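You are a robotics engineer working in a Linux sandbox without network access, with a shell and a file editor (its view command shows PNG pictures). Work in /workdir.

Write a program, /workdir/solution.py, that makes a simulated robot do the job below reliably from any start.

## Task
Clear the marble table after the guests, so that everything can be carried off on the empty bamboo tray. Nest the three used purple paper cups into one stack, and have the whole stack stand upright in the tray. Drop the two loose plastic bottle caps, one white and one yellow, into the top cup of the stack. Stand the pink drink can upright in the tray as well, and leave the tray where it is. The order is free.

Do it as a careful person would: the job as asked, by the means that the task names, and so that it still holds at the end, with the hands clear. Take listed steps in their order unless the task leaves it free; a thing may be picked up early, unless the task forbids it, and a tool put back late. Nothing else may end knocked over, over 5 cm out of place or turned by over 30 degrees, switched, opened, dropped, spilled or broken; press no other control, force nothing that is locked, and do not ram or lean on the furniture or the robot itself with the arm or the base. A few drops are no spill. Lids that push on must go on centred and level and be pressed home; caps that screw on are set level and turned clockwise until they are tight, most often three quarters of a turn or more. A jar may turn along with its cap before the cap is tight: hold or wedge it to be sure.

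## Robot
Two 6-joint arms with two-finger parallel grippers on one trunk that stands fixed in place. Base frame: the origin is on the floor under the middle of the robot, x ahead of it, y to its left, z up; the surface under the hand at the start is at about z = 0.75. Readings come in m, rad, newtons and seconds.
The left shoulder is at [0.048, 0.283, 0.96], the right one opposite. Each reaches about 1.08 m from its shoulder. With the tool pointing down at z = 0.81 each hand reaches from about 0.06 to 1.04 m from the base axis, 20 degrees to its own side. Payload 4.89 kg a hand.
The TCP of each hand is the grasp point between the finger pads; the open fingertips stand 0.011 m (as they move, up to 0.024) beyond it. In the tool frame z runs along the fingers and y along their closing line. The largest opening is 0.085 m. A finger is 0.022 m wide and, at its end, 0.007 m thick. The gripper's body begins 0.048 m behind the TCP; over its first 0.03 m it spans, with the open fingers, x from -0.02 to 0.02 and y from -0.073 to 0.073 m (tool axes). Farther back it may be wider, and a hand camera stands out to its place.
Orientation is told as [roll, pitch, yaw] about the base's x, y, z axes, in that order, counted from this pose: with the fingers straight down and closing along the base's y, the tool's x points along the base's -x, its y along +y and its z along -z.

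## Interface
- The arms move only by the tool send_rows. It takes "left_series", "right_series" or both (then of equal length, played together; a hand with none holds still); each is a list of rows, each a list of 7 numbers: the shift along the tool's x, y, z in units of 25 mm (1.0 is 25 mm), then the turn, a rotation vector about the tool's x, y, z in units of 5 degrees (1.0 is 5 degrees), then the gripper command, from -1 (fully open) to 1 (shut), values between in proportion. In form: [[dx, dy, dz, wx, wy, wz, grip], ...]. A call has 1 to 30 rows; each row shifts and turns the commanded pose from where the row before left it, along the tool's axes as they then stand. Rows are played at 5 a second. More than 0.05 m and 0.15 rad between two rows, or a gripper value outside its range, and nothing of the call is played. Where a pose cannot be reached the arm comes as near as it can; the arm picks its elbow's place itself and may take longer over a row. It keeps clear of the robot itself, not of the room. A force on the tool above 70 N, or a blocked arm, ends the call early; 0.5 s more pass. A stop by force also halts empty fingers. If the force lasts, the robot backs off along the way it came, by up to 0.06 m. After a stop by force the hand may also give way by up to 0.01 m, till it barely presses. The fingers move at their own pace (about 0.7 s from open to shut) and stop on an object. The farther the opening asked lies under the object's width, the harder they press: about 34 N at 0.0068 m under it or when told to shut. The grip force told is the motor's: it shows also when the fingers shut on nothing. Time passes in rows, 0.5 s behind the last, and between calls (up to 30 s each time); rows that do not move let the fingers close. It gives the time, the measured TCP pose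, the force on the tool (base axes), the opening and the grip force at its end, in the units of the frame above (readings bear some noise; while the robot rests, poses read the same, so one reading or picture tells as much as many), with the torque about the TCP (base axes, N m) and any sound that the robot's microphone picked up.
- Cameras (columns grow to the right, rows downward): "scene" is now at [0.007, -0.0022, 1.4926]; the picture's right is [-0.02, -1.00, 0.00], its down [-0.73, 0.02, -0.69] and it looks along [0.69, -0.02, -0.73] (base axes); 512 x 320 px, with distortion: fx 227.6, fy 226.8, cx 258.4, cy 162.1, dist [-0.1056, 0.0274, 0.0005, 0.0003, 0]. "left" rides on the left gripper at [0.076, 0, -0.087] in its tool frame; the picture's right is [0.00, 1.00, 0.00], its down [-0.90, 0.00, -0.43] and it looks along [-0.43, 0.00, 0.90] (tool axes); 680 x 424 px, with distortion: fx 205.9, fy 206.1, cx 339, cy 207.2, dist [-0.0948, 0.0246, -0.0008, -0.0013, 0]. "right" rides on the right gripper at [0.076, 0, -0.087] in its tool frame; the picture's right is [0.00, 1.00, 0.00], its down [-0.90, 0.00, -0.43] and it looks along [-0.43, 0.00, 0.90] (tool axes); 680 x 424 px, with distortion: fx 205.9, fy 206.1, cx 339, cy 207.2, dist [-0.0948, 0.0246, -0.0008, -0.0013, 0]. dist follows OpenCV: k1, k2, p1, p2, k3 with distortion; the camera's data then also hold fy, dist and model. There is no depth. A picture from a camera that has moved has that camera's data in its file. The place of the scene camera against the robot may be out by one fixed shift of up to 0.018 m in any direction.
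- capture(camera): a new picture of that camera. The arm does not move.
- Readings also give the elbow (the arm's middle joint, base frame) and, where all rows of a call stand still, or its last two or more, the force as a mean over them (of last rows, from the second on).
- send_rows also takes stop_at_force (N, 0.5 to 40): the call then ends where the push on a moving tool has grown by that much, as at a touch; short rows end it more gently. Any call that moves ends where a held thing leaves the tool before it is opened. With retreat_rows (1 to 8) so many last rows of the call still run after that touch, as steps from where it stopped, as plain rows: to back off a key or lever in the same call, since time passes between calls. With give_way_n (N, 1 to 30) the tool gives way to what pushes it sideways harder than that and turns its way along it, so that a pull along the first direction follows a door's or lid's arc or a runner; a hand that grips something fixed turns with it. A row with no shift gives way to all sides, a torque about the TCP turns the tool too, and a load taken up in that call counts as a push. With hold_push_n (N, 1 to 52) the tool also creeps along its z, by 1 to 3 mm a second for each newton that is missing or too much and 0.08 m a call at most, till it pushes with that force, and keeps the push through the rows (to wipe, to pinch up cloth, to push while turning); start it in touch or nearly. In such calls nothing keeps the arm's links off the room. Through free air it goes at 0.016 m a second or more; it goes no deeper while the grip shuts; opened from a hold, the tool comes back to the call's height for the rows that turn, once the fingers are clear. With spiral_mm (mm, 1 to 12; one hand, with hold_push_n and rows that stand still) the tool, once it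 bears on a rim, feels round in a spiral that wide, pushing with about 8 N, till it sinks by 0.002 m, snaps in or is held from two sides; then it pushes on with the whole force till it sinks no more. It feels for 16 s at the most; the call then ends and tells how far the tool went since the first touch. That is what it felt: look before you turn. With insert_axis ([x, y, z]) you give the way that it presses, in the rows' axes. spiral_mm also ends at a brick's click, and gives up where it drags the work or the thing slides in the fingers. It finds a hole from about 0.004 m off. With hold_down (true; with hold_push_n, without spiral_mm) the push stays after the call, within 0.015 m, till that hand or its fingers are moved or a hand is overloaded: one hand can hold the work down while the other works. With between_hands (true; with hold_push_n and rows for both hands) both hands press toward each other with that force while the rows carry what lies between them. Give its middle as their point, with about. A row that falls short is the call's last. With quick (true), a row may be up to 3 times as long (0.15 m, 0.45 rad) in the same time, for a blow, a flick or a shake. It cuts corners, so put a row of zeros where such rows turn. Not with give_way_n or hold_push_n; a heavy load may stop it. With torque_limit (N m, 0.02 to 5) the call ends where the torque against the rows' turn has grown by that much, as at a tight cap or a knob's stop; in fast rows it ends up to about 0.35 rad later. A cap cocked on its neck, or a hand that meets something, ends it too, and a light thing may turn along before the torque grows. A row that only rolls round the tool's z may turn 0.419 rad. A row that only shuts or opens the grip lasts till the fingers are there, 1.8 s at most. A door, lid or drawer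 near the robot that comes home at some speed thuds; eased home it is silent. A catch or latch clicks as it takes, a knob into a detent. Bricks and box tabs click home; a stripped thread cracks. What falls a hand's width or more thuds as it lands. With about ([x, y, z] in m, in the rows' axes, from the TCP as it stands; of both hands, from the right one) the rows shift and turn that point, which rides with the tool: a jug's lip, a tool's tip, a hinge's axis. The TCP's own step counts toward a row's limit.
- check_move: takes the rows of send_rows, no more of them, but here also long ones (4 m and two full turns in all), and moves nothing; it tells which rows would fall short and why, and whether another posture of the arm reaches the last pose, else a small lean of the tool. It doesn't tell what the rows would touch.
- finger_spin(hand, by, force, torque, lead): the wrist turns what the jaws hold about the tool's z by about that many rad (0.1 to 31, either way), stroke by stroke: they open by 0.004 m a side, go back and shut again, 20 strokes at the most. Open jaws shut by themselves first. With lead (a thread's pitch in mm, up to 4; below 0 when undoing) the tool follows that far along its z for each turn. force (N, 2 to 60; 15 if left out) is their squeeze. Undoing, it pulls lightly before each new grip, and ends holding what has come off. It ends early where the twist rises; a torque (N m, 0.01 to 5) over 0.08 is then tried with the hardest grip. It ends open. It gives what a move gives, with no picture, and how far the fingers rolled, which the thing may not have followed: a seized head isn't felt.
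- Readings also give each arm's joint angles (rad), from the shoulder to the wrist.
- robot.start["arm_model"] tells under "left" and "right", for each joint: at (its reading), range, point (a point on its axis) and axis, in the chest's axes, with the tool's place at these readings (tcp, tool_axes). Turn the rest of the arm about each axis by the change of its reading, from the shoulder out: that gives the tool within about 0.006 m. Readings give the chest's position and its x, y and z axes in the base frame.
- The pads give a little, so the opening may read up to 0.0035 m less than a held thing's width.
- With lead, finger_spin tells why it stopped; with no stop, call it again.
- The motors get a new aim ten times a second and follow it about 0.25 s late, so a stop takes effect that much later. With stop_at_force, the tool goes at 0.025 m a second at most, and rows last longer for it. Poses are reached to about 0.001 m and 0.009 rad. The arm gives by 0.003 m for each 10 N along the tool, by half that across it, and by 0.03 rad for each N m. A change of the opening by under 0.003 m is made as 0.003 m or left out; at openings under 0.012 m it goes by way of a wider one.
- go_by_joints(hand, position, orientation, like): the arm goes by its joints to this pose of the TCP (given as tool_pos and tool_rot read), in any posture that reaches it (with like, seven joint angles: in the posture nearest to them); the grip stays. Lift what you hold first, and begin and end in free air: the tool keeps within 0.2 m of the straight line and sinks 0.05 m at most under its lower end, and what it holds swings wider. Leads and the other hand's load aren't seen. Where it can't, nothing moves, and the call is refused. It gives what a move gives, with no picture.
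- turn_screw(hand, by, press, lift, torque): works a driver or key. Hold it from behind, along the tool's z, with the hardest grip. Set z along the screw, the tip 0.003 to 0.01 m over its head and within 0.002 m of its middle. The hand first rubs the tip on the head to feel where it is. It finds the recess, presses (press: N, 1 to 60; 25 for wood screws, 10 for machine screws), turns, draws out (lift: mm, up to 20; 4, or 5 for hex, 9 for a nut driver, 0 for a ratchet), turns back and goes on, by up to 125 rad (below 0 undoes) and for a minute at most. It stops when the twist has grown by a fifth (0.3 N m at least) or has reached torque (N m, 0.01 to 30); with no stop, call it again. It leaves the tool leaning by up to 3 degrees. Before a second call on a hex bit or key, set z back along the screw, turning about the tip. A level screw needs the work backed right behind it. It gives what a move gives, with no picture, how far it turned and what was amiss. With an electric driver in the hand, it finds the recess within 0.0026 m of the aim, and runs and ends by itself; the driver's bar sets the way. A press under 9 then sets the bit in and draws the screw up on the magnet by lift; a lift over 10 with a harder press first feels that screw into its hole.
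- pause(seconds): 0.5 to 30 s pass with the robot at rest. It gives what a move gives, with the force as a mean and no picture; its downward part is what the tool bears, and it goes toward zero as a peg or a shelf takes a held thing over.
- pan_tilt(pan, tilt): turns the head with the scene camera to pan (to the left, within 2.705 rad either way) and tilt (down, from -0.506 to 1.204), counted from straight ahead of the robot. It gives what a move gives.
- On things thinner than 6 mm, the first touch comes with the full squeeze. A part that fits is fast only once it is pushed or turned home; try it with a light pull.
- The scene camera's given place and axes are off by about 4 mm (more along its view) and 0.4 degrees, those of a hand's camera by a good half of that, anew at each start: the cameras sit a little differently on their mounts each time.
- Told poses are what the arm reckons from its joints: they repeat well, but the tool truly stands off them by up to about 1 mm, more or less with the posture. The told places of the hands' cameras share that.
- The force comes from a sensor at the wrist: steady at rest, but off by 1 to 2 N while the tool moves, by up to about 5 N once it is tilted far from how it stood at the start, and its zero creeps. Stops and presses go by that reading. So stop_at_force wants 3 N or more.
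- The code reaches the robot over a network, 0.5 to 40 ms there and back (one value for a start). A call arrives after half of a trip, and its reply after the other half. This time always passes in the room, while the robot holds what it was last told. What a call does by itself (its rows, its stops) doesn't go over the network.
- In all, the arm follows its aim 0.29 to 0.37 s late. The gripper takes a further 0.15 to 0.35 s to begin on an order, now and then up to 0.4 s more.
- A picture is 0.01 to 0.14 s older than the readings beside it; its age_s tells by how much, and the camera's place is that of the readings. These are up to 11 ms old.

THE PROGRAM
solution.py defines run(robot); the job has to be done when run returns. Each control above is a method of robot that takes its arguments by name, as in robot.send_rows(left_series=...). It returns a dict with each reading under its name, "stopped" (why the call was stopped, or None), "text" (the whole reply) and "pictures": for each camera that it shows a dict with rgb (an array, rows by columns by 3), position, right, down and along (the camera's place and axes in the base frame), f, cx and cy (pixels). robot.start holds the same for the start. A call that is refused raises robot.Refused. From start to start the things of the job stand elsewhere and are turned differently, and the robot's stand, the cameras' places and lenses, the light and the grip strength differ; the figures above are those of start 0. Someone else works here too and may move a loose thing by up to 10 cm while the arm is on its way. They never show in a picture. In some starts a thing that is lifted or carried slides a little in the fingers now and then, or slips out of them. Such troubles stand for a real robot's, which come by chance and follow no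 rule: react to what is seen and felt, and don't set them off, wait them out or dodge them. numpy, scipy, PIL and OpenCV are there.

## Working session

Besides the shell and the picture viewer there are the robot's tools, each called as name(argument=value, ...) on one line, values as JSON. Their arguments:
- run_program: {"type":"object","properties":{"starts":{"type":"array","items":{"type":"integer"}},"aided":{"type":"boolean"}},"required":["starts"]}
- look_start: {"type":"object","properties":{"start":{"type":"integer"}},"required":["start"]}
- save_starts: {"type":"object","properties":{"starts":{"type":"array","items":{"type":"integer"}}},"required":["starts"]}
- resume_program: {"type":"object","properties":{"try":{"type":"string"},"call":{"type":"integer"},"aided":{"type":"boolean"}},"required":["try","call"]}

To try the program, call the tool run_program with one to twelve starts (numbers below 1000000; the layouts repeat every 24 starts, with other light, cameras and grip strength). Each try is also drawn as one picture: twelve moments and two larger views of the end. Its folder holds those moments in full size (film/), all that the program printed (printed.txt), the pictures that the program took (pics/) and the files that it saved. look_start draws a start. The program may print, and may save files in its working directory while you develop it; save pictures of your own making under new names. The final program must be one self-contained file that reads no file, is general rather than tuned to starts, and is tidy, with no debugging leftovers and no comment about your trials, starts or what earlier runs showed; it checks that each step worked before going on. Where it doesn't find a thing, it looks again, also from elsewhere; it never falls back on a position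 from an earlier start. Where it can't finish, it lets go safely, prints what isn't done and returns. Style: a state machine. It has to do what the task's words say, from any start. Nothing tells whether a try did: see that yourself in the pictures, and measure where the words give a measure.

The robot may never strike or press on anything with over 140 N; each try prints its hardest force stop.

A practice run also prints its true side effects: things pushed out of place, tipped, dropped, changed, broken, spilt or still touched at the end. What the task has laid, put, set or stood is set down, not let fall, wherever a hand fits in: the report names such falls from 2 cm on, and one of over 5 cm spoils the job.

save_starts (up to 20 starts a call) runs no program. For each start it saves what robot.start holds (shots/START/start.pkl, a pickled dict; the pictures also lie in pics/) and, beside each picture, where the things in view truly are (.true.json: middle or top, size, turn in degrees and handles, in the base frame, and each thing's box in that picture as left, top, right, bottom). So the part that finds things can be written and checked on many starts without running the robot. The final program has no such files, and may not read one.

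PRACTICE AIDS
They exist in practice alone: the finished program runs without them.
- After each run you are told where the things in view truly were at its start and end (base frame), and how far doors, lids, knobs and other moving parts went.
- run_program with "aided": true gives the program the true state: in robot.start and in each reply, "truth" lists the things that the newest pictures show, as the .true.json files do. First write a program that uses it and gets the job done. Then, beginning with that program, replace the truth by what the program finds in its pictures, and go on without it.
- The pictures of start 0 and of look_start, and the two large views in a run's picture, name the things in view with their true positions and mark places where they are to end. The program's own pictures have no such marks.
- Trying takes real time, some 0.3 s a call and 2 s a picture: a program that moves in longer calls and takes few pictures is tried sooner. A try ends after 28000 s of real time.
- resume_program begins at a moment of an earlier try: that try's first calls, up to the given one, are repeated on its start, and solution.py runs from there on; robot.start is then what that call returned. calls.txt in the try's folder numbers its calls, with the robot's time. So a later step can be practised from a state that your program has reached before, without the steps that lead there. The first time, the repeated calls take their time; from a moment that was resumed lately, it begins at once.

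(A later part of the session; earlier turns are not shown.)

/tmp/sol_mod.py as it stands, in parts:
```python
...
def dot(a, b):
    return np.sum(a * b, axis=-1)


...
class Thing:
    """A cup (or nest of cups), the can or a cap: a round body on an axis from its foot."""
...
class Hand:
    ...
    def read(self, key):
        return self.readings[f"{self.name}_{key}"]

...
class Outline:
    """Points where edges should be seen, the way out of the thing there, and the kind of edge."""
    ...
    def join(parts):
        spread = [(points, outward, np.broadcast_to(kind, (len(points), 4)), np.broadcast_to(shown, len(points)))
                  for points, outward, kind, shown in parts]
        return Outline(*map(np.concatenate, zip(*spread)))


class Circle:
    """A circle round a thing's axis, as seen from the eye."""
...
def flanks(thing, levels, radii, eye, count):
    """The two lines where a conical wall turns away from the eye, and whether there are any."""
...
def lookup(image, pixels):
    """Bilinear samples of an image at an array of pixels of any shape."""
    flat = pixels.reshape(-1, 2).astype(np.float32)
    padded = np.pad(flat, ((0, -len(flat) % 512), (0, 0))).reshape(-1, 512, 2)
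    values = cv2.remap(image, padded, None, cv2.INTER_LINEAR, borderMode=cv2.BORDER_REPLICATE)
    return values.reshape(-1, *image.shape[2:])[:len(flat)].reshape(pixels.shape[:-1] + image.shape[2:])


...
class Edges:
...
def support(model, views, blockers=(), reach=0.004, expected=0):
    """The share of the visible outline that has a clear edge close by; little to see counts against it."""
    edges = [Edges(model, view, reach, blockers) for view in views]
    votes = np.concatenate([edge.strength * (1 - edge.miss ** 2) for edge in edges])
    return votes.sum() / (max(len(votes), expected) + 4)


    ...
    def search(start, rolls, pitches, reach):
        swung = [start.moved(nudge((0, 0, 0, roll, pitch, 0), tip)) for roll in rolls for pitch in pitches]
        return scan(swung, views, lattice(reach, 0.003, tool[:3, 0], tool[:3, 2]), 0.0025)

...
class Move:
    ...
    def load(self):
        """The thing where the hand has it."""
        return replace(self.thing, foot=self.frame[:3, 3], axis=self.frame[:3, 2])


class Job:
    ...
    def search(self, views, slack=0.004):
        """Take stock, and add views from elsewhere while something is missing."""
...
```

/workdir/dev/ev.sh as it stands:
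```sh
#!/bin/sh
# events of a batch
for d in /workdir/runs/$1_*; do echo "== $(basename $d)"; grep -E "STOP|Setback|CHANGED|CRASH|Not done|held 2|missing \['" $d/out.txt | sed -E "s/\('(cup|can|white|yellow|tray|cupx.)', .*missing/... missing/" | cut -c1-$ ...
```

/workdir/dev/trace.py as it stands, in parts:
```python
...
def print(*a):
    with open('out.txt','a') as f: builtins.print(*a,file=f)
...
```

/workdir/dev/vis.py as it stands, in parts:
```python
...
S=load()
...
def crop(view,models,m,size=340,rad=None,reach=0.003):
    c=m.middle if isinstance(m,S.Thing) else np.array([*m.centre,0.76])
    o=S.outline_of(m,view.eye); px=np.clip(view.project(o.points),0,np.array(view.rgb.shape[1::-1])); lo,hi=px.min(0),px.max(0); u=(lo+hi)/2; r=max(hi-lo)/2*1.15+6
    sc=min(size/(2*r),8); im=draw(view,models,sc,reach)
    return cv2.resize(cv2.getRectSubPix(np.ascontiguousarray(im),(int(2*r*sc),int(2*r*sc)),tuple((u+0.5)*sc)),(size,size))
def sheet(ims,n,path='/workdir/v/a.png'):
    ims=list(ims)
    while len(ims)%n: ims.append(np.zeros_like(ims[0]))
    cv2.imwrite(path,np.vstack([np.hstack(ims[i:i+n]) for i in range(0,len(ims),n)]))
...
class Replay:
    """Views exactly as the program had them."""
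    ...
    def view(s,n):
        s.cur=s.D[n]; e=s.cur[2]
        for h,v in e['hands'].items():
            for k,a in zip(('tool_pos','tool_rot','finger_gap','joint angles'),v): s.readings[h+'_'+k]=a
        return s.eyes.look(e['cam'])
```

run_program(starts=[12,16,17,18,20,21,22,23,24,25,26,27], aided=true)

```text
start 12: the program ran to its end; ended at 293 s after 219 calls; force stops 0; side effects: none; picture: runs/011_start12/film.png
truly, at the start (base frame, m): used paper cup middle [0.632, 0.106, 0.827], turned 106.0 degrees; cup near top [0.694, -0.131, 0.759], turned -19.0 degrees; used paper cup middle [0.668, -0.32, 0.827], turned -102.0 degrees; cup far top [0.632, 0.106, 0.759], turned 106.0 degrees; used paper cup middle [0.694, -0.131, 0.827], turned -19.0 degrees; bamboo tray top [0.927, 0.197, 0.756], turned -151.0 degrees; lid middle [0.514, -0.35, 0.757], turned -90.0 degrees; cup right top [0.668, -0.32, 0.759], turned -102.0 degrees; lid middle [0.534, 0.09, 0.757], turned -90.0 degrees; drink can middle [0.624, 0.411, 0.807], turned -51.0 degrees
truly, at the end (base frame, m): used paper cup middle [0.875, 0.127, 0.833], turned 135.0 degrees; cup near top [0.875, 0.127, 0.778], turned 9.0 degrees; used paper cup middle [0.875, 0.127, 0.86], turned 9.0 degrees; cup far top [0.875, 0.127, 0.765], turned 135.0 degrees; used paper cup middle [0.875, 0.127, 0.847], turned 9.0 degrees; bamboo tray top [0.927, 0.197, 0.756], turned -151.0 degrees; cup right top [0.875, 0.127, 0.791], turned 9.0 degrees; drink can middle [0.918, 0.227, 0.813], turned -96.0 degrees
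['Done.']

start 16: the program ran to its end; ended at 278 s after 218 calls; force stops 0; side effects: none; picture: runs/011_start16/film.png
truly, at the start (base frame, m): used paper cup middle [0.643, 0.185, 0.827], turned -130.0 degrees; cup near top [0.57, -0.053, 0.759], turned -137.0 degrees; used paper cup middle [0.683, -0.23, 0.827], turned 52.0 degrees; cup far top [0.643, 0.185, 0.759], turned -130.0 degrees; used paper cup middle [0.57, -0.053, 0.827], turned -137.0 degrees; bamboo tray top [1.05, 0.208, 0.756], turned -95.0 degrees; lid middle [0.494, -0.25, 0.757], turned -90.0 degrees; cup right top [0.683, -0.23, 0.759], turned 52.0 degrees; lid middle [0.514, 0.19, 0.757], turned -90.0 degrees; drink can middle [0.645, 0.43, 0.807], turned -83.0 degrees
truly, at the end (base frame, m): used paper cup middle [1.013, 0.168, 0.864], turned -102.0 degrees; cup near top [1.013, 0.168, 0.765], turned -107.0 degrees; used paper cup middle [1.013, 0.168, 0.85], turned 78.0 degrees; cup far top [1.013, 0.168, 0.795], turned -102.0 degrees; used paper cup middle [1.013, 0.168, 0.833], turned -107.0 degrees; bamboo tray top [1.05, 0.208, 0.756], turned -95.0 degrees; cup right top [1.013, 0.168, 0.782], turned 78.0 degrees; drink can middle [1.021, 0.279, 0.813], turned -113.0 degrees
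['Done.']

start 17: the program ran to its end; ended at 292 s after 227 calls; force stops 0; side effects: none; picture: runs/011_start17/film.png
truly, at the start (base frame, m): used paper cup middle [0.655, 0.171, 0.827], turned -36.0 degrees; used paper cup middle [0.593, -0.225, 0.827], turned -20.0 degrees; cup far top [0.655, 0.171, 0.759], turned -36.0 degrees; used paper cup middle [0.607, -0.067, 0.827], turned -123.0 degrees; bamboo tray top [0.967, 0.053, 0.756], turned -180.0 degrees; lid middle [0.486, -0.3, 0.757], turned -90.0 degrees; cup right top [0.593, -0.225, 0.759], turned -20.0 degrees; lid middle [0.506, 0.14, 0.757], turned -90.0 degrees; drink can middle [0.553, 0.318, 0.807], turned 88.0 degrees
truly, at the end (base frame, m): used paper cup middle [0.896, 0.02, 0.86], turned -64.0 degrees; cup near top [0.896, 0.02, 0.765], turned -154.0 degrees; used paper cup middle [0.896, 0.02, 0.847], turned -46.0 degrees; cup far top [0.896, 0.02, 0.792], turned -64.0 degrees; used paper cup middle [0.896, 0.02, 0.833], turned -154.0 degrees; bamboo tray top [0.967, 0.053, 0.756], turned -180.0 degrees; cup right top [0.896, 0.02, 0.778], turned -46.0 degrees; drink can middle [0.962, 0.084, 0.813], turned 44.0 degrees
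['Setback: the cup is not where it was', 'Done.']

start 18: the program ran to its end; ended at 282 s after 218 calls; force stops 0; side effects: none; picture: runs/011_start18/film.png
truly, at the start (base frame, m): used paper cup middle [0.608, 0.236, 0.827], turned 146.0 degrees; used paper cup middle [0.723, -0.342, 0.827], turned 102.0 degrees; cup far top [0.608, 0.236, 0.759], turned 146.0 degrees; used paper cup middle [0.597, -0.017, 0.827], turned 93.0 degrees; bamboo tray top [1.008, 0.223, 0.756], turned 36.0 degrees; lid middle [0.59, -0.317, 0.757], turned -90.0 degrees; cup right top [0.723, -0.342, 0.759], turned 102.0 degrees; lid middle [0.61, 0.123, 0.757], turned -90.0 degrees; drink can middle [0.562, 0.47, 0.807], turned 116.0 degrees
truly, at the end (base frame, m): used paper cup middle [0.974, 0.16, 0.847], turned -168.0 degrees; cup near top [0.974, 0.16, 0.765], turned 138.0 degrees; used paper cup middle [0.974, 0.16, 0.865], turned 163.0 degrees; cup far top [0.974, 0.16, 0.778], turned -168.0 degrees; used paper cup middle [0.974, 0.16, 0.833], turned 138.0 degrees; bamboo tray top [1.008, 0.223, 0.756], turned 36.0 degrees; cup right top [0.974, 0.16, 0.796], turned 163.0 degrees; drink can middle [0.999, 0.251, 0.813], turned 41.0 degrees
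['Done.']

start 20: the program ran to its end; ended at 294 s after 231 calls; force stops 0; side effects: none; picture: runs/011_start20/film.png
truly, at the start (base frame, m): used paper cup middle [0.763, 0.112, 0.827], turned 135.0 degrees; cup near top [0.659, -0.051, 0.759], turned -178.0 degrees; used paper cup middle [0.673, -0.353, 0.827], turned 110.0 degrees; cup far top [0.763, 0.112, 0.759], turned 135.0 degrees; used paper cup middle [0.659, -0.051, 0.827], turned -178.0 degrees; bamboo tray top [1.028, 0.231, 0.756], turned -35.0 degrees; lid middle [0.549, -0.3, 0.757], turned -90.0 degrees; cup right top [0.673, -0.353, 0.759], turned 110.0 degrees; lid middle [0.569, 0.14, 0.757], turned -90.0 degrees; drink can middle [0.64, 0.482, 0.807], turned 59.0 degrees
truly, at the end (base frame, m): used paper cup middle [0.987, 0.295, 0.851], turned 136.0 degrees; cup near top [0.987, 0.295, 0.765], turned 179.0 degrees; used paper cup middle [0.987, 0.295, 0.865], turned 154.0 degrees; cup far top [0.987, 0.295, 0.783], turned 136.0 degrees; used paper cup middle [0.987, 0.295, 0.833], turned 179.0 degrees; bamboo tray top [1.028, 0.231, 0.756], turned -35.0 degrees; cup right top [0.987, 0.295, 0.796], turned 154.0 degrees; drink can middle [1.021, 0.2, 0.813], turned 13.0 degrees
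['Done.']

start 21: the program ran to its end; ended at 281 s after 216 calls; force stops 0; side effects: none; picture: runs/011_start21/film.png
truly, at the start (base frame, m): used paper cup middle [0.637, 0.086, 0.827], turned -11.0 degrees; cup near top [0.643, -0.121, 0.759], turned -93.0 degrees; used paper cup middle [0.628, -0.347, 0.827], turned 126.0 degrees; cup far top [0.637, 0.086, 0.759], turned -11.0 degrees; used paper cup middle [0.643, -0.121, 0.827], turned -93.0 degrees; bamboo tray top [1.062, 0.284, 0.756], turned -109.0 degrees; lid middle [0.54, -0.239, 0.757], turned -90.0 degrees; cup right top [0.628, -0.347, 0.759], turned 126.0 degrees; lid middle [0.56, 0.201, 0.757], turned -90.0 degrees; drink can middle [0.583, 0.436, 0.807], turned 75.0 degrees
truly, at the end (base frame, m): used paper cup middle [1.055, 0.357, 0.833], turned 5.0 degrees; cup near top [1.055, 0.357, 0.783], turned -92.0 degrees; used paper cup middle [1.055, 0.357, 0.865], turned -146.0 degrees; cup far top [1.055, 0.357, 0.765], turned 5.0 degrees; used paper cup middle [1.055, 0.357, 0.852], turned -92.0 degrees; bamboo tray top [1.062, 0.284, 0.756], turned -109.0 degrees; cup right top [1.055, 0.357, 0.796], turned -146.0 degrees; drink can middle [1.008, 0.226, 0.813], turned 15.0 degrees
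['Done.']

start 22: the program ran to its end; ended at 277 s after 225 calls; force stops 0; side effects: none; picture: runs/011_start22/film.png
truly, at the start (base frame, m): used paper cup middle [0.648, 0.094, 0.827], turned -143.0 degrees; used paper cup middle [0.658, -0.309, 0.827], turned 14.0 degrees; cup far top [0.648, 0.094, 0.759], turned -143.0 degrees; used paper cup middle [0.565, -0.065, 0.827], turned -166.0 degrees; bamboo tray top [0.976, 0.028, 0.756], turned -109.0 degrees; lid middle [0.503, -0.3, 0.757], turned -90.0 degrees; cup right top [0.658, -0.309, 0.759], turned 14.0 degrees; lid middle [0.523, 0.14, 0.757], turned -90.0 degrees; drink can middle [0.709, 0.401, 0.807], turned -28.0 degrees
truly, at the end (base frame, m): used paper cup middle [0.932, -0.001, 0.851], turned -127.0 degrees; cup near top [0.932, -0.001, 0.765], turned -150.0 degrees; used paper cup middle [0.932, -0.001, 0.864], turned 71.0 degrees; cup far top [0.932, -0.001, 0.782], turned -127.0 degrees; used paper cup middle [0.932, -0.001, 0.833], turned -150.0 degrees; bamboo tray top [0.976, 0.028, 0.756], turned -109.0 degrees; cup right top [0.932, -0.001, 0.796], turned 71.0 degrees; drink can middle [0.969, 0.103, 0.813], turned -60.0 degrees
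['Done.']

start 23: the program ran to its end; ended at 268 s after 209 calls; force stops 0; side effects: none; picture: runs/011_start23/film.png
truly, at the start (base frame, m): used paper cup middle [0.718, 0.042, 0.827], turned -98.0 degrees; cup near top [0.738, -0.147, 0.759], turned 20.0 degrees; used paper cup middle [0.582, -0.191, 0.827], turned -170.0 degrees; cup far top [0.718, 0.042, 0.759], turned -98.0 degrees; used paper cup middle [0.738, -0.147, 0.827], turned 20.0 degrees; bamboo tray top [0.945, 0.2, 0.756], turned 8.0 degrees; lid middle [0.541, -0.35, 0.757], turned -90.0 degrees; cup right top [0.582, -0.191, 0.759], turned -170.0 degrees; lid middle [0.561, 0.09, 0.757], turned -90.0 degrees; drink can middle [0.664, 0.192, 0.807], turned 4.0 degrees
truly, at the end (base frame, m): used paper cup middle [0.877, 0.16, 0.833], turned -83.0 degrees; cup near top [0.877, 0.16, 0.783], turned 19.0 degrees; used paper cup middle [0.877, 0.16, 0.867], turned 178.0 degrees; cup far top [0.877, 0.16, 0.765], turned -83.0 degrees; used paper cup middle [0.877, 0.16, 0.851], turned 19.0 degrees; bamboo tray top [0.945, 0.2, 0.756], turned 8.0 degrees; cup right top [0.877, 0.16, 0.798], turned 178.0 degrees; drink can middle [0.939, 0.229, 0.813], turned 4.0 degrees
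['Done.']

start 24: the program ran to its end; ended at 279 s after 212 calls; force stops 0; side effects: none; picture: runs/011_start24/film.png
truly, at the start (base frame, m): used paper cup middle [0.681, 0.085, 0.827], turned -107.0 degrees; cup near top [0.564, -0.11, 0.759], turned -110.0 degrees; used paper cup middle [0.644, -0.323, 0.827], turned -50.0 degrees; cup far top [0.681, 0.085, 0.759], turned -107.0 degrees; used paper cup middle [0.564, -0.11, 0.827], turned -110.0 degrees; bamboo tray top [0.971, 0.087, 0.756], turned -34.0 degrees; lid middle [0.54, -0.36, 0.757], turned -90.0 degrees; cup right top [0.644, -0.323, 0.759], turned -50.0 degrees; lid middle [0.56, 0.08, 0.757], turned -90.0 degrees; drink can middle [0.69, 0.204, 0.807], turned 118.0 degrees
truly, at the end (base frame, m): used paper cup middle [0.969, 0.049, 0.833], turned -91.0 degrees; cup near top [0.968, 0.049, 0.778], turned -127.0 degrees; used paper cup middle [0.968, 0.049, 0.864], turned 40.0 degrees; cup far top [0.969, 0.049, 0.765], turned -91.0 degrees; used paper cup middle [0.968, 0.049, 0.847], turned -127.0 degrees; bamboo tray top [0.971, 0.087, 0.756], turned -34.0 degrees; cup right top [0.968, 0.049, 0.795], turned 40.0 degrees; drink can middle [0.925, 0.142, 0.813], turned 119.0 degrees
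['Done.']

start 25: the program ran to its end; ended at 281 s after 221 calls; force stops 0; side effects: none; picture: runs/011_start25/film.png
truly, at the start (base frame, m): used paper cup middle [0.602, 0.078, 0.827], turned 131.0 degrees; cup near top [0.627, -0.102, 0.759], turned -19.0 degrees; used paper cup middle [0.746, -0.27, 0.827], turned -30.0 degrees; cup far top [0.602, 0.078, 0.759], turned 131.0 degrees; used paper cup middle [0.627, -0.102, 0.827], turned -19.0 degrees; bamboo tray top [0.866, 0.21, 0.756], turned 83.0 degrees; lid middle [0.547, -0.25, 0.757], turned -90.0 degrees; cup right top [0.746, -0.27, 0.759], turned -30.0 degrees; lid middle [0.567, 0.19, 0.757], turned -90.0 degrees; drink can middle [0.597, 0.382, 0.807], turned -30.0 degrees
truly, at the end (base frame, m): used paper cup middle [0.828, 0.154, 0.833], turned 146.0 degrees; cup near top [0.828, 0.154, 0.782], turned -3.0 degrees; used paper cup middle [0.828, 0.154, 0.864], turned 15.0 degrees; cup far top [0.828, 0.154, 0.765], turned 146.0 degrees; used paper cup middle [0.828, 0.154, 0.85], turned -3.0 degrees; bamboo tray top [0.866, 0.21, 0.756], turned 83.0 degrees; cup right top [0.828, 0.154, 0.795], turned 15.0 degrees; drink can middle [0.844, 0.282, 0.813], turned -60.0 degrees
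['Done.']

start 26: the program ran to its end; ended at 316 s after 230 calls; force stops 0; side effects: none; picture: runs/011_start26/film.png
truly, at the start (base frame, m): used paper cup middle [0.401, -0.039, 0.827], turned 158.0 degrees; cup near top [0.52, -0.204, 0.759], turned -35.0 degrees; used paper cup middle [0.549, -0.352, 0.827], turned 37.0 degrees; used paper cup middle [0.52, -0.204, 0.827], turned -35.0 degrees; bamboo tray top [0.965, 0.041, 0.756], turned -22.0 degrees; lid middle [0.39, -0.351, 0.757], turned -90.0 degrees; cup right top [0.549, -0.352, 0.759], turned 37.0 degrees; lid middle [0.41, 0.089, 0.757], turned -90.0 degrees; drink can middle [0.36, 0.331, 0.807], turned -52.0 degrees
truly, at the end (base frame, m): used paper cup middle [0.903, 0.106, 0.833], turned 172.0 degrees; cup near top [0.903, 0.106, 0.778], turned -8.0 degrees; used paper cup middle [0.903, 0.106, 0.862], turned 49.0 degrees; cup far top [0.903, 0.106, 0.765], turned 172.0 degrees; used paper cup middle [0.903, 0.106, 0.847], turned -8.0 degrees; cup right top [0.903, 0.106, 0.793], turned 49.0 degrees; drink can middle [0.907, 0.019, 0.813], turned -97.0 degrees
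['Done.']

start 27: the program ran to its end; ended at 307 s after 229 calls; force stops 0; side effects: none; picture: runs/011_start27/film.png
truly, at the start (base frame, m): used paper cup middle [0.694, 0.217, 0.827], turned -68.0 degrees; cup near top [0.656, -0.196, 0.759], turned 72.0 degrees; used paper cup middle [0.591, -0.338, 0.827], turned -152.0 degrees; cup far top [0.694, 0.217, 0.759], turned -68.0 degrees; used paper cup middle [0.656, -0.196, 0.827], turned 72.0 degrees; bamboo tray top [0.965, 0.105, 0.756], turned 50.0 degrees; lid middle [0.496, -0.35, 0.757], turned -90.0 degrees; cup right top [0.591, -0.338, 0.759], turned -152.0 degrees; lid middle [0.516, 0.09, 0.757], turned -90.0 degrees; drink can middle [0.508, 0.248, 0.807], turned 51.0 degrees
truly, at the end (base frame, m): used paper cup middle [0.985, 0.177, 0.861], turned -53.0 degrees; cup near top [0.985, 0.177, 0.765], turned 73.0 degrees; used paper cup middle [0.985, 0.177, 0.847], turned -126.0 degrees; cup far top [0.985, 0.177, 0.792], turned -53.0 degrees; used paper cup middle [0.985, 0.177, 0.833], turned 73.0 degrees; bamboo tray top [0.965, 0.105, 0.756], turned 50.0 degrees; cup right top [0.985, 0.177, 0.778], turned -126.0 degrees; drink can middle [0.906, 0.077, 0.813], turned -9.0 degrees
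['Setback: the cup is not where it was', 'Done.']
```

```bash
cd /workdir; dev/ev.sh 011 170 | grep -v "as much as" ; grep -h "mounts" runs/011_*/out.txt | sed 's/.*mounts//' | head -3
```

```text
== 011_start12
      held 2 True 0.89 ('cup', [0.668, -0.322, 0.861], 1)
      held 2 True 0.66 ('cup', [0.64, -0.022, 1.031], 0)
      held 2 True 0.64 ('can', [0.625, 0.41, 0.854], 4)
== 011_start16
      held 2 True 0.73 ('cupx3', [0.569, -0.051, 0.852], 1)
      held 2 True 0.77 ('cupx3', [0.572, -0.054, 0.874], 0)
 245.9 #189 check_hold (1.1s) ('cupx3', [0.572, -0.054, 0.874], 0) gap 0.0714 bite 0.109 err[1.0, -2.0, -2.0]/0 CHANGED
      held 2 True 0.73 ('cupx3', [0.572, -0.052, 0.877], 1)
== 011_start17
Setback: the cup is not where it was
      held 2 True 0.51 ('can', [0.565, 0.323, 0.828], 5)
      held 2 True 0.52 ('can', [0.558, 0.322, 0.852], 5)
      held 2 True 0.46 ('can', [0.699, 0.24, 0.851], 4)
      held 2 True 0.54 ('can', [0.838, 0.159, 0.85], 5)
      held 2 True 0.60 ('can', [0.964, 0.083, 0.812], 0)
== 011_start18
      held 2 True 0.62 ('can', [0.56, 0.471, 0.833], 4)
      held 2 True 0.57 ('can', [0.694, 0.402, 0.857], 1)
      held 2 True 0.60 ('can', [0.999, 0.253, 0.815], 4)
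== 011_start20
      held 2 True 0.88 ('cup', [0.659, -0.05, 1.024], 1)
  63.2 #42 check_hold (1.4s) ('cup', [0.659, -0.05, 1.024], 1) gap 0.0048 bite 0.033 err[1.0, -0.0, -1.0]/0 CHANGED
      held 2 True 0.82 ('cupx3', [0.769, 0.062, 0.874], 0)
 262.9 #200 check_hold (1.2s) ('cupx3', [0.769, 0.062, 0.874], 0) gap 0.0712 bite 0.108 err[1.0, -1.0, -1.0]/0 CHANGED
== 011_start21
      held 2 True 0.64 ('can', [0.726, 0.367, 0.853], 4)
== 011_start22
      held 2 True 0.90 ('cup', [0.659, -0.309, 0.843], 1)
      held 2 True 0.86 ('cup', [0.565, -0.066, 1.045], 1)
 101.3 #75 check_hold (1.3s) ('cup', [0.565, -0.066, 1.045], 1) gap 0.0051 bite 0.026 err[1.0, 0.0, -1.0]/1 CHANGED
      held 2 True 0.66 ('can', [0.841, 0.251, 0.848], 1)
      held 2 True 0.72 ('can', [0.969, 0.103, 0.848], 1)
      held 2 True 0.83 ('cupx3', [0.567, -0.066, 0.879], 0)
      held 2 True 0.81 ('cupx3', [0.751, -0.039, 0.88], 0)
 249.9 #199 check_hold (1.2s) ('cupx3', [0.751, -0.039, 0.88], 0) gap 0.0692 bite 0.114 err[1.0, -2.0, -1.0]/0 CHANGED
== 011_start23
== 011_start24
      held 2 True 0.73 ('cup', [0.669, -0.041, 1.033], 1)
== 011_start25
      held 2 True 0.57 ('can', [0.597, 0.382, 0.831], 4)
      held 2 True 0.57 ('can', [0.598, 0.383, 0.855], 1)
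      held 2 True 0.81 ('cupx3', [0.832, 0.15, 0.874], 1)
 256.1 #197 check_hold (1.2s) ('cupx3', [0.832, 0.15, 0.874], 1) gap 0.0713 bite 0.109 err[1.0, -1.0, -1.0]/0 CHANGED
== 011_start26
      held 2 True 0.47 ('can', [0.361, 0.338, 0.831], 1)
      held 2 True 0.54 ('can', [0.361, 0.337, 0.855], 1)
      held 2 True 0.62 ('can', [0.5, 0.26, 0.856], 1)
      held 2 True 0.58 ('can', [0.638, 0.18, 0.856], 2)
      held 2 True 0.60 ('can', [0.773, 0.099, 0.855], 1)
      held 2 True 0.64 ('can', [0.91, 0.02, 0.855], 0)
      held 2 True 0.64 ('can', [0.91, 0.021, 0.816], 6)
== 011_start27
Setback: the cup is not where it was
      held 2 True 0.61 ('can', [0.635, 0.195, 0.853], 1)
 {'left': [0.1, 3.7, 3.0, -4.4, 2.7, -2.1], 'right': [-1.4, 0.9, 0.2, -2.7, 1.9, 0.6], 'scene': [-10.6, 3.3, -10.7, -5.9, -2.1, 1.1]}
 {'left': [0.2, 0.6, -0.7, 0.5, 0.4, 2.4], 'right': [-2.4, 1.1, -0.5, -0.1, 3.3, -4.4], 'scene': [-10.9, -5.4, 7.7, -3.6, -1.5, 2.1]}
 {'left': [1.2, -0.6, -0.9, 1.9, 0.6, 1.6], 'right': [-0.0, 2.2, 0.0, -2.8, 0.1, -1.3], 'scene': [-3.0, -11.6, 13.0, -1.1, -2.3, -3.9]}
```

View /workdir/runs/011_start26/film.png

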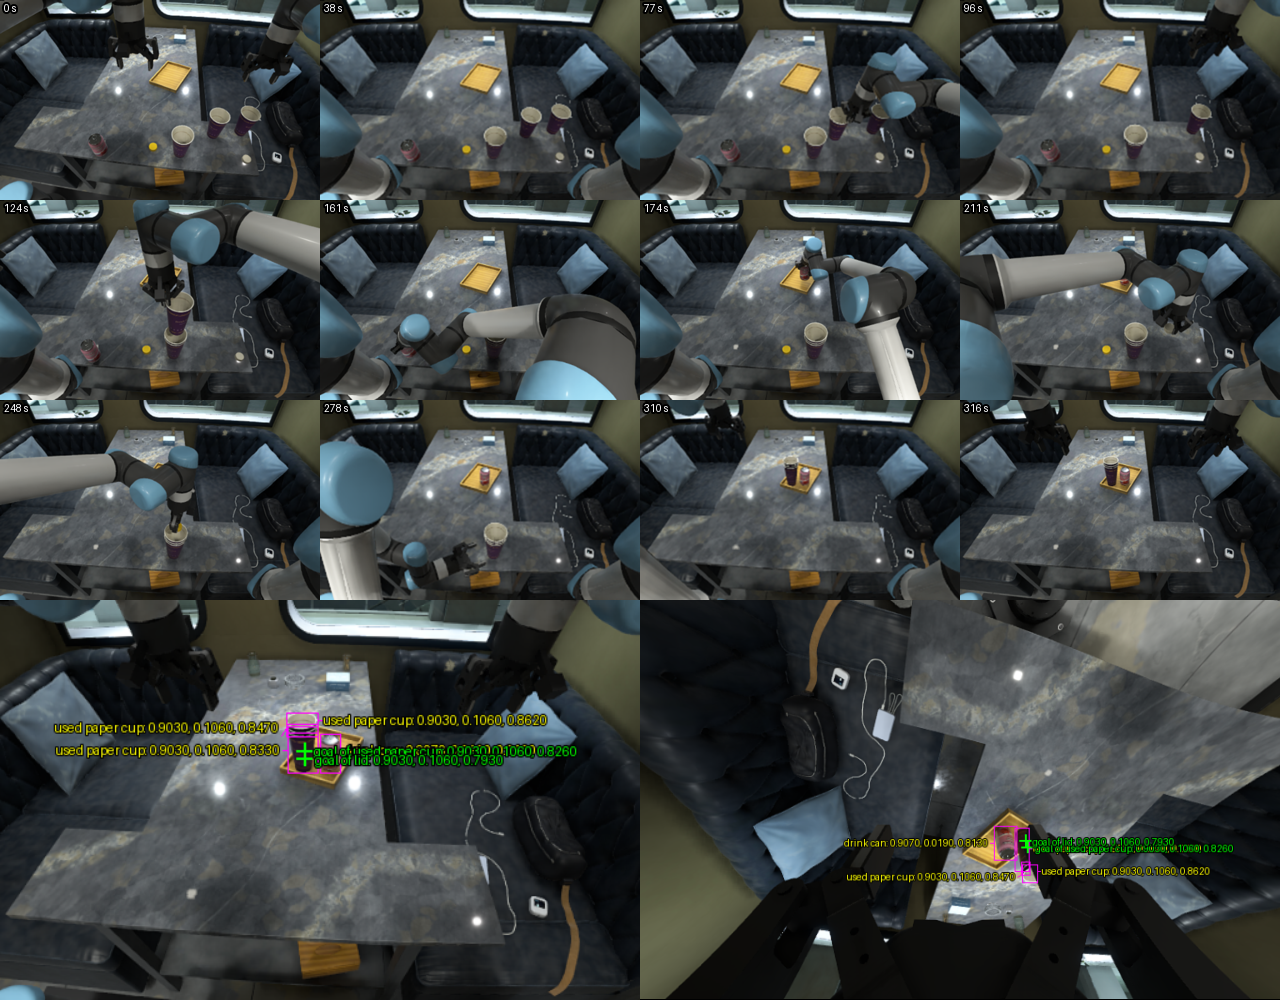

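```bash
cd /workdir && grep -E "'can'" runs/011_start17/out.txt runs/011_start26/out.txt -h | grep -E "approach|grasp|check_hold|lower" | cut -c1-140; grep -h approach runs/01[01]_*/out.txt | grep "'can'" | sed 's/.*err//' | tr '\n' ' '; cd dev; cat > t_can.py <<'E'
from held_data import *
ims=[]
for run in sys.argv[1:]:
    R=Replay(run)
    m=re.search(r"#(\d+) approach \S+ \('can'",R.out); n0=int(m.group(1))
    for n in [n for n in R.D if n0-4<=n<=n0+8 and R.D[n][2]['cam']!='scene'][:4]:
        t=[t for t in R.D[n][2]['truth'] if t['name']=='drink can'][0]; th=S.Thing('can',np.array(t['centre'])-0.057*S.UP)
        v=R.view(n); ims.append(crop(v,[th],th,340,reach=0.003))
sheet(ims,4)
E
python t_can.py 011_start17 011_start26 010_start9
```

```text
 144.0 #102 approach (0.1s) ('can', [0.553, 0.318, 0.808], 0) err[0.0, -0.0, 0.0]/0
 146.8 #104 grasp (0.0s) ('can', [0.553, 0.318, 0.832], 0) gap 0.0656 bite 0.088 err[0.0, -0.0, 25.0]/0
 146.8 #106 check_hold (0.7s) ('can', [0.553, 0.318, 0.832], 0) gap 0.0656 bite 0.088 err[0.0, -2.0, 0.0]/0
 149.7 #109 check_hold (0.8s) ('can', [0.553, 0.318, 0.856], 0) gap 0.0656 bite 0.088 err[0.0, -2.0, -0.0]/0
 152.9 #112 check_hold (0.7s) ('can', [0.69, 0.239, 0.855], 0) gap 0.0656 bite 0.088 err[0.0, -2.0, 0.0]/0
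 156.1 #115 check_hold (0.6s) ('can', [0.827, 0.16, 0.856], 0) gap 0.0656 bite 0.088 err[1.0, -3.0, 2.0]/0
 159.4 #120 check_hold (0.1s) ('can', [0.964, 0.081, 0.855], 0) gap 0.0656 bite 0.088 err[-0.0, -3.0, 0.0]/0
 164.3 #126 lower (0.7s) ('can', [0.963, 0.084, 0.815], 0) gap 0.0656 bite 0.088 err[1.0, -0.0, 1.0]/0
 154.7 #99 approach (0.1s) ('can', [0.36, 0.333, 0.808], 0) err[0.0, 2.0, 0.0]/0
 157.6 #101 grasp (0.0s) ('can', [0.36, 0.333, 0.832], 0) gap 0.0656 bite 0.088 err[0.0, 2.0, 25.0]/0
 157.6 #103 check_hold (0.7s) ('can', [0.36, 0.333, 0.832], 0) gap 0.0656 bite 0.088 err[1.0, 2.0, 1.0]/0
 160.4 #106 check_hold (0.8s) ('can', [0.36, 0.333, 0.855], 0) gap 0.0656 bite 0.088 err[0.0, 2.0, -1.0]/0
 163.6 #109 check_hold (0.7s) ('can', [0.498, 0.254, 0.856], 0) gap 0.0656 bite 0.088 err[1.0, 1.0, -0.0]/0
 166.9 #112 check_hold (0.6s) ('can', [0.635, 0.176, 0.856], 0) gap 0.0656 bite 0.088 err[1.0, 1.0, -0.0]/0
 170.0 #115 check_hold (0.6s) ('can', [0.773, 0.098, 0.855], 0) gap 0.0656 bite 0.088 err[2.0, 1.0, 0.0]/0
 173.4 #121 check_hold (0.7s) ('can', [0.91, 0.02, 0.856], 0) gap 0.0656 bite 0.088 err[2.0, 1.0, -0.0]/0
 179.0 #127 lower (0.7s) ('can', [0.909, 0.02, 0.816], 0) gap 0.0656 bite 0.088 err[2.0, 1.0, 2.0]/0
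[5.0, 1.0, 0.0]/0 [1.0, -1.0, 0.0]/0 [1.0, -0.0, 0.0]/0 [2.0, 0.0, 0.0]/0 [-0.0, 2.0, 0.0]/0 [1.0, 1.0, 0.0]/0 [-0.0, -0.0, 0.0]/0 [1.0, 1.0, 0.0]/0 [6.0, -1.0, 0.0]/0 [5.0, -1.0, 0.0]/0 [3.0, 0.0, 0.0]/0 [4.0, 2.0, 0.0]/0 [0.0, -0.0, 0.0]/0 [1.0, 2.0, 0.0]/0 [2.0, 0.0, 0.0]/0 [1.0, 1.0, 0.0]/0 [1.0, -1.0, 0.0]/0 [3.0, -1.0, 0.0]/0 [1.0, -0.0, 0.0]/0 [0.0, -0.0, 0.0]/0 [0.0, 2.0, 0.0]/0 [-0.0, 1.0, 0.0]/0 
```

View /workdir/v/a.png

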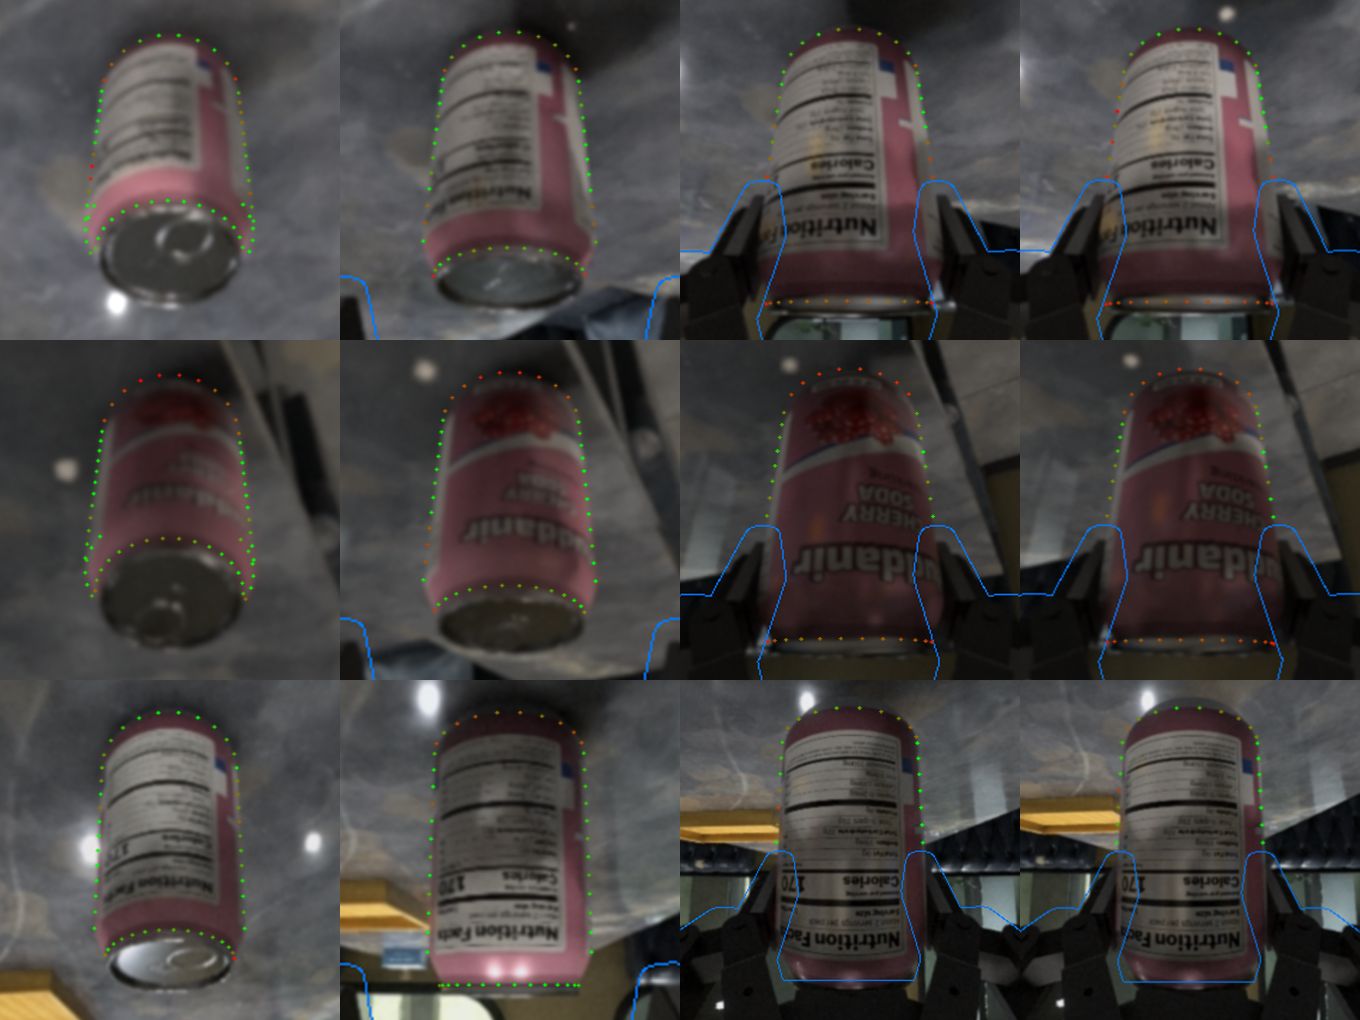

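```bash
cd /workdir/dev && python held_data.py && cat > patches.py <<'E'
def edge_answer(view, pixels, step, kinds):
    inner,outer=S.lookup(view.rgb, pixels - step),S.lookup(view.rgb, pixels + step)
    change=(inner-outer)*90/np.clip((inner+outer).mean(-1,keepdims=True)/2,FLOOR,90)
    return S.dot(change, kinds[..., :3]) + kinds[..., 3] * np.linalg.norm(change, axis=-1)
def can_outline(can, eye):
    points, outward, shown = S.flanks(can, (0.012, 0.098), (S.CAN_RADIUS, S.CAN_RADIUS), eye, 12)
    foot = S.Circle(can, FOOT[0], FOOT[1], eye, 24)
    shoulder = S.Circle(can, 0.102, S.CAN_RADIUS - 0.0005, eye, 32)
    neck = S.Circle(can, NECK[0], NECK[1], eye, 32)
    return S.Outline.join([
        (points, outward, 0.6 * S.PINK + S.CHANGE, shown),
        (foot.points, foot.outward, S.PINK, foot.facing * foot.above > 0.05),
        (shoulder.points, shoulder.outward, S.PINK, (shoulder.above > 0.5) & (np.abs(shoulder.facing) < 0.35)),
        (neck.points, neck.upward, S.PINK, (neck.facing > -0.25 * neck.above ** 2) & (neck.above > -0.3))])
FLOOR=90; FOOT=(0.011,0.033); NECK=(0.111,0.028)
S.edge_answer=edge_answer; S.can_outline=can_outline
E
cat > t_canfit.py <<'E'
from held_data import *
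exec(open('patches.py').read()); FLOOR=45
np.set_printoptions(precision=2,suppress=True,linewidth=170)
f='/tmp/canviews.pkl'
if not os.path.exists(f):
    out=[]
    for r in sorted(glob.glob('/workdir/runs/01[01]*')):
        R=Replay(os.path.basename(r)); m=re.search(r"#(\d+) approach \S+ \('can'",R.out); n0=int(m.group(1))
        for n in [n for n in R.D if n0-4<=n<=n0+8 and R.D[n][2]['cam']!='scene'][:4]:
            t=[t for t in R.D[n][2]['truth'] if t['name']=='drink can']
            if t and t[0]['tilt']<2:
                v=R.view(n); out.append((R.D[n][2]['tag'],replace(v,rgb=np.clip(v.rgb,0,255).astype(np.uint8)),S.Thing('can',np.array(t[0]['centre'])-0.057*S.UP)))
    pickle.dump(out,open(f,'wb'))
D=pickle.load(open(f,'rb')); D=[(t,replace(v,rgb=v.rgb.astype(np.float32)),m) for t,v,m in D]
def score():
    return np.mean([S.support(m,[v],reach=0.003) for t,v,m in D])
print(len(D),score())
for lv in (0.006,0.0075,0.009,0.011):
    row=[]
    for r in (0.030,0.0315,0.033): FOOT=(lv,r); row.append(score())
    print('foot',lv,np.array(row)*100)
FOOT=(0.009,0.033)
for lv in (0.108,0.1095,0.111,0.112):
    row=[]
    for r in (0.027,0.028,0.029): NECK=(lv,r); row.append(score())
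    print('neck',lv,np.array(row)*100)
E
python t_canfit.py
```

```text
Counter({('cup', 1, 'check_hold', 1): 134, ('cup', 1, 'check_hold', 2): 89, ('can', 1, 'check_hold', 2): 56, ('cup', 3, 'check_hold', 2): 50, ('cup', 3, 'check_hold', 1): 46, ('can', 1, 'check_hold', 1): 41, ('cup', 1, 'lower', 1): 28, ('cup', 3, 'lower', 1): 19, ('can', 1, 'lower', 1): 14, ('can', 1, 'lower', 2): 4, ('cup', 1, 'lower', 2): 1})
80 0.7313338122415084
foot 0.006 [69.8  62.77 57.56]
foot 0.0075 [73.7  69.27 61.15]
foot 0.009 [73.64 73.69 67.82]
foot 0.011 [67.66 73.04 73.13]
neck 0.108 [63.67 62.64 61.32]
neck 0.1095 [67.98 66.83 65.3 ]
neck 0.111 [68.36 67.82 66.69]
neck 0.112 [66.53 66.38 65.78]
```

```bash
cd /workdir/dev && for p in "FLOOR=90" "FLOOR=45;FOOT=(0.0088,0.031);NECK=(0.1105,0.0275)"; do echo "$p"; PATCH="exec(open('patches.py').read());$p" python t_h5.py; done;  STEP=2 PATCH="exec(open('patches.py').read());FLOOR=45;FOOT=(0.0088,0.031);NECK=(0.1105,0.0275)" python t_find2.py
```

```text
FLOOR=90
('can', 1, 1) 41 | xy [2.7 4.5 6. ] z [1.  1.9 2.4] tilt [1.  4.3 4.6] sup [60 66] | xy [3.3 6.  7.5] z [1.4 2.2 6.6] tilt [2.1 4.  5.7] sup [59 67]
('can', 1, 2) 56 | xy [2.4 5.3 8.4] z [1.3 1.9 4.9] tilt [1. 4. 6.] sup [46 64] | xy [ 4.   6.5 11.8] z [ 1.7  2.8 14.2] tilt [3.  4.4 5.4] sup [47 64]
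('cup', 1, 1) 134 | xy [1.2 2.1 2.9] z [1.1 2.1 2.5] tilt [0.5 0.8 1.4] sup [69 85] | xy [1.3 2.3 3.1] z [1.3 2.1 2.8] tilt [0.5 0.8 1.4] sup [69 85]
('cup', 1, 2) 89 | xy [1.5 2.3 2.9] z [1.2 2.  3. ] tilt [0.6 0.9 1.3] sup [66 84] | xy [1.6 2.4 3.2] z [1.2 2.2 3.4] tilt [0.6 1.  1.4] sup [65 84]
('cup', 3, 1) 46 | xy [1.8 2.5 3.3] z [1.  1.7 2.2] tilt [0.3 0.6 1.7] sup [60 73] | xy [2.  2.9 4.5] z [1.1 1.8 2.1] tilt [0.4 0.6 1.1] sup [63 73]
('cup', 3, 2) 50 | xy [1.8 2.6 3.8] z [1.4 1.9 2.7] tilt [0.3 0.7 1. ] sup [51 78] | xy [ 2.   3.6 38. ] z [ 1.3  2.2 25.3] tilt [ 0.4  1.  19.2] sup [51 78]
FLOOR=45;FOOT=(0.0088,0.031);NECK=(0.1105,0.0275)
('can', 1, 1) 41 | xy [3.3 5.3 6.9] z [0.9 1.6 1.9] tilt [3.  3.9 4.6] sup [74 78] | xy [3.  5.8 6.1] z [0.8 1.5 7.8] tilt [2.3 3.8 4.8] sup [64 76]
('can', 1, 2) 56 | xy [2.3 5.5 8.1] z [0.8 1.9 3.3] tilt [1.  3.8 4.6] sup [64 75] | xy [ 3.3  6.8 12.3] z [1.2 2.4 3.2] tilt [2.7 3.9 5.9] sup [64 74]
('cup', 1, 1) 134 | xy [1.7 2.8 3.7] z [1.2 2.1 2.5] tilt [0.7 1.  1.5] sup [72 89] | xy [1.8 2.8 3.8] z [1.2 2.1 2.7] tilt [0.7 1.  1.5] sup [72 88]
('cup', 1, 2) 89 | xy [2.  2.8 4.4] z [1.1 2.  2.8] tilt [0.7 1.1 1.4] sup [67 86] | xy [2.1 3.  4.3] z [1.1 2.1 3.5] tilt [0.7 1.1 1.4] sup [67 85]
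('cup', 3, 1) 46 | xy [2.  3.2 4.8] z [1.  1.7 2.1] tilt [0.4 0.8 1. ] sup [73 83] | xy [2.2 3.3 4.3] z [1.  1.7 2.1] tilt [0.4 1.  1.1] sup [72 82]
('cup', 3, 2) 50 | xy [2.1 3.  4. ] z [1.3 2.2 2.6] tilt [0.4 0.7 0.9] sup [54 81] | xy [ 2.3  3.9 38.5] z [ 1.3  2.2 25.3] tilt [ 0.5  1.  19.4] sup [54 81]
{'cup': (100, [0.77, 0.79, 0.8, 0.82]), 'can': (47, [0.76, 0.78, 0.78, 0.79]), 'yellow': (36, [0.92, 0.92, 0.93, 0.93]), 'white': (33, [0.92, 0.93, 0.93, 0.94])}
false {'cup': [0.0, 0.0, 0.0, 0.0, 0.31], 'can': [0.0, 0.0, 0.0, 0.0, 0.23]} [0.4 1.  3.7]
```

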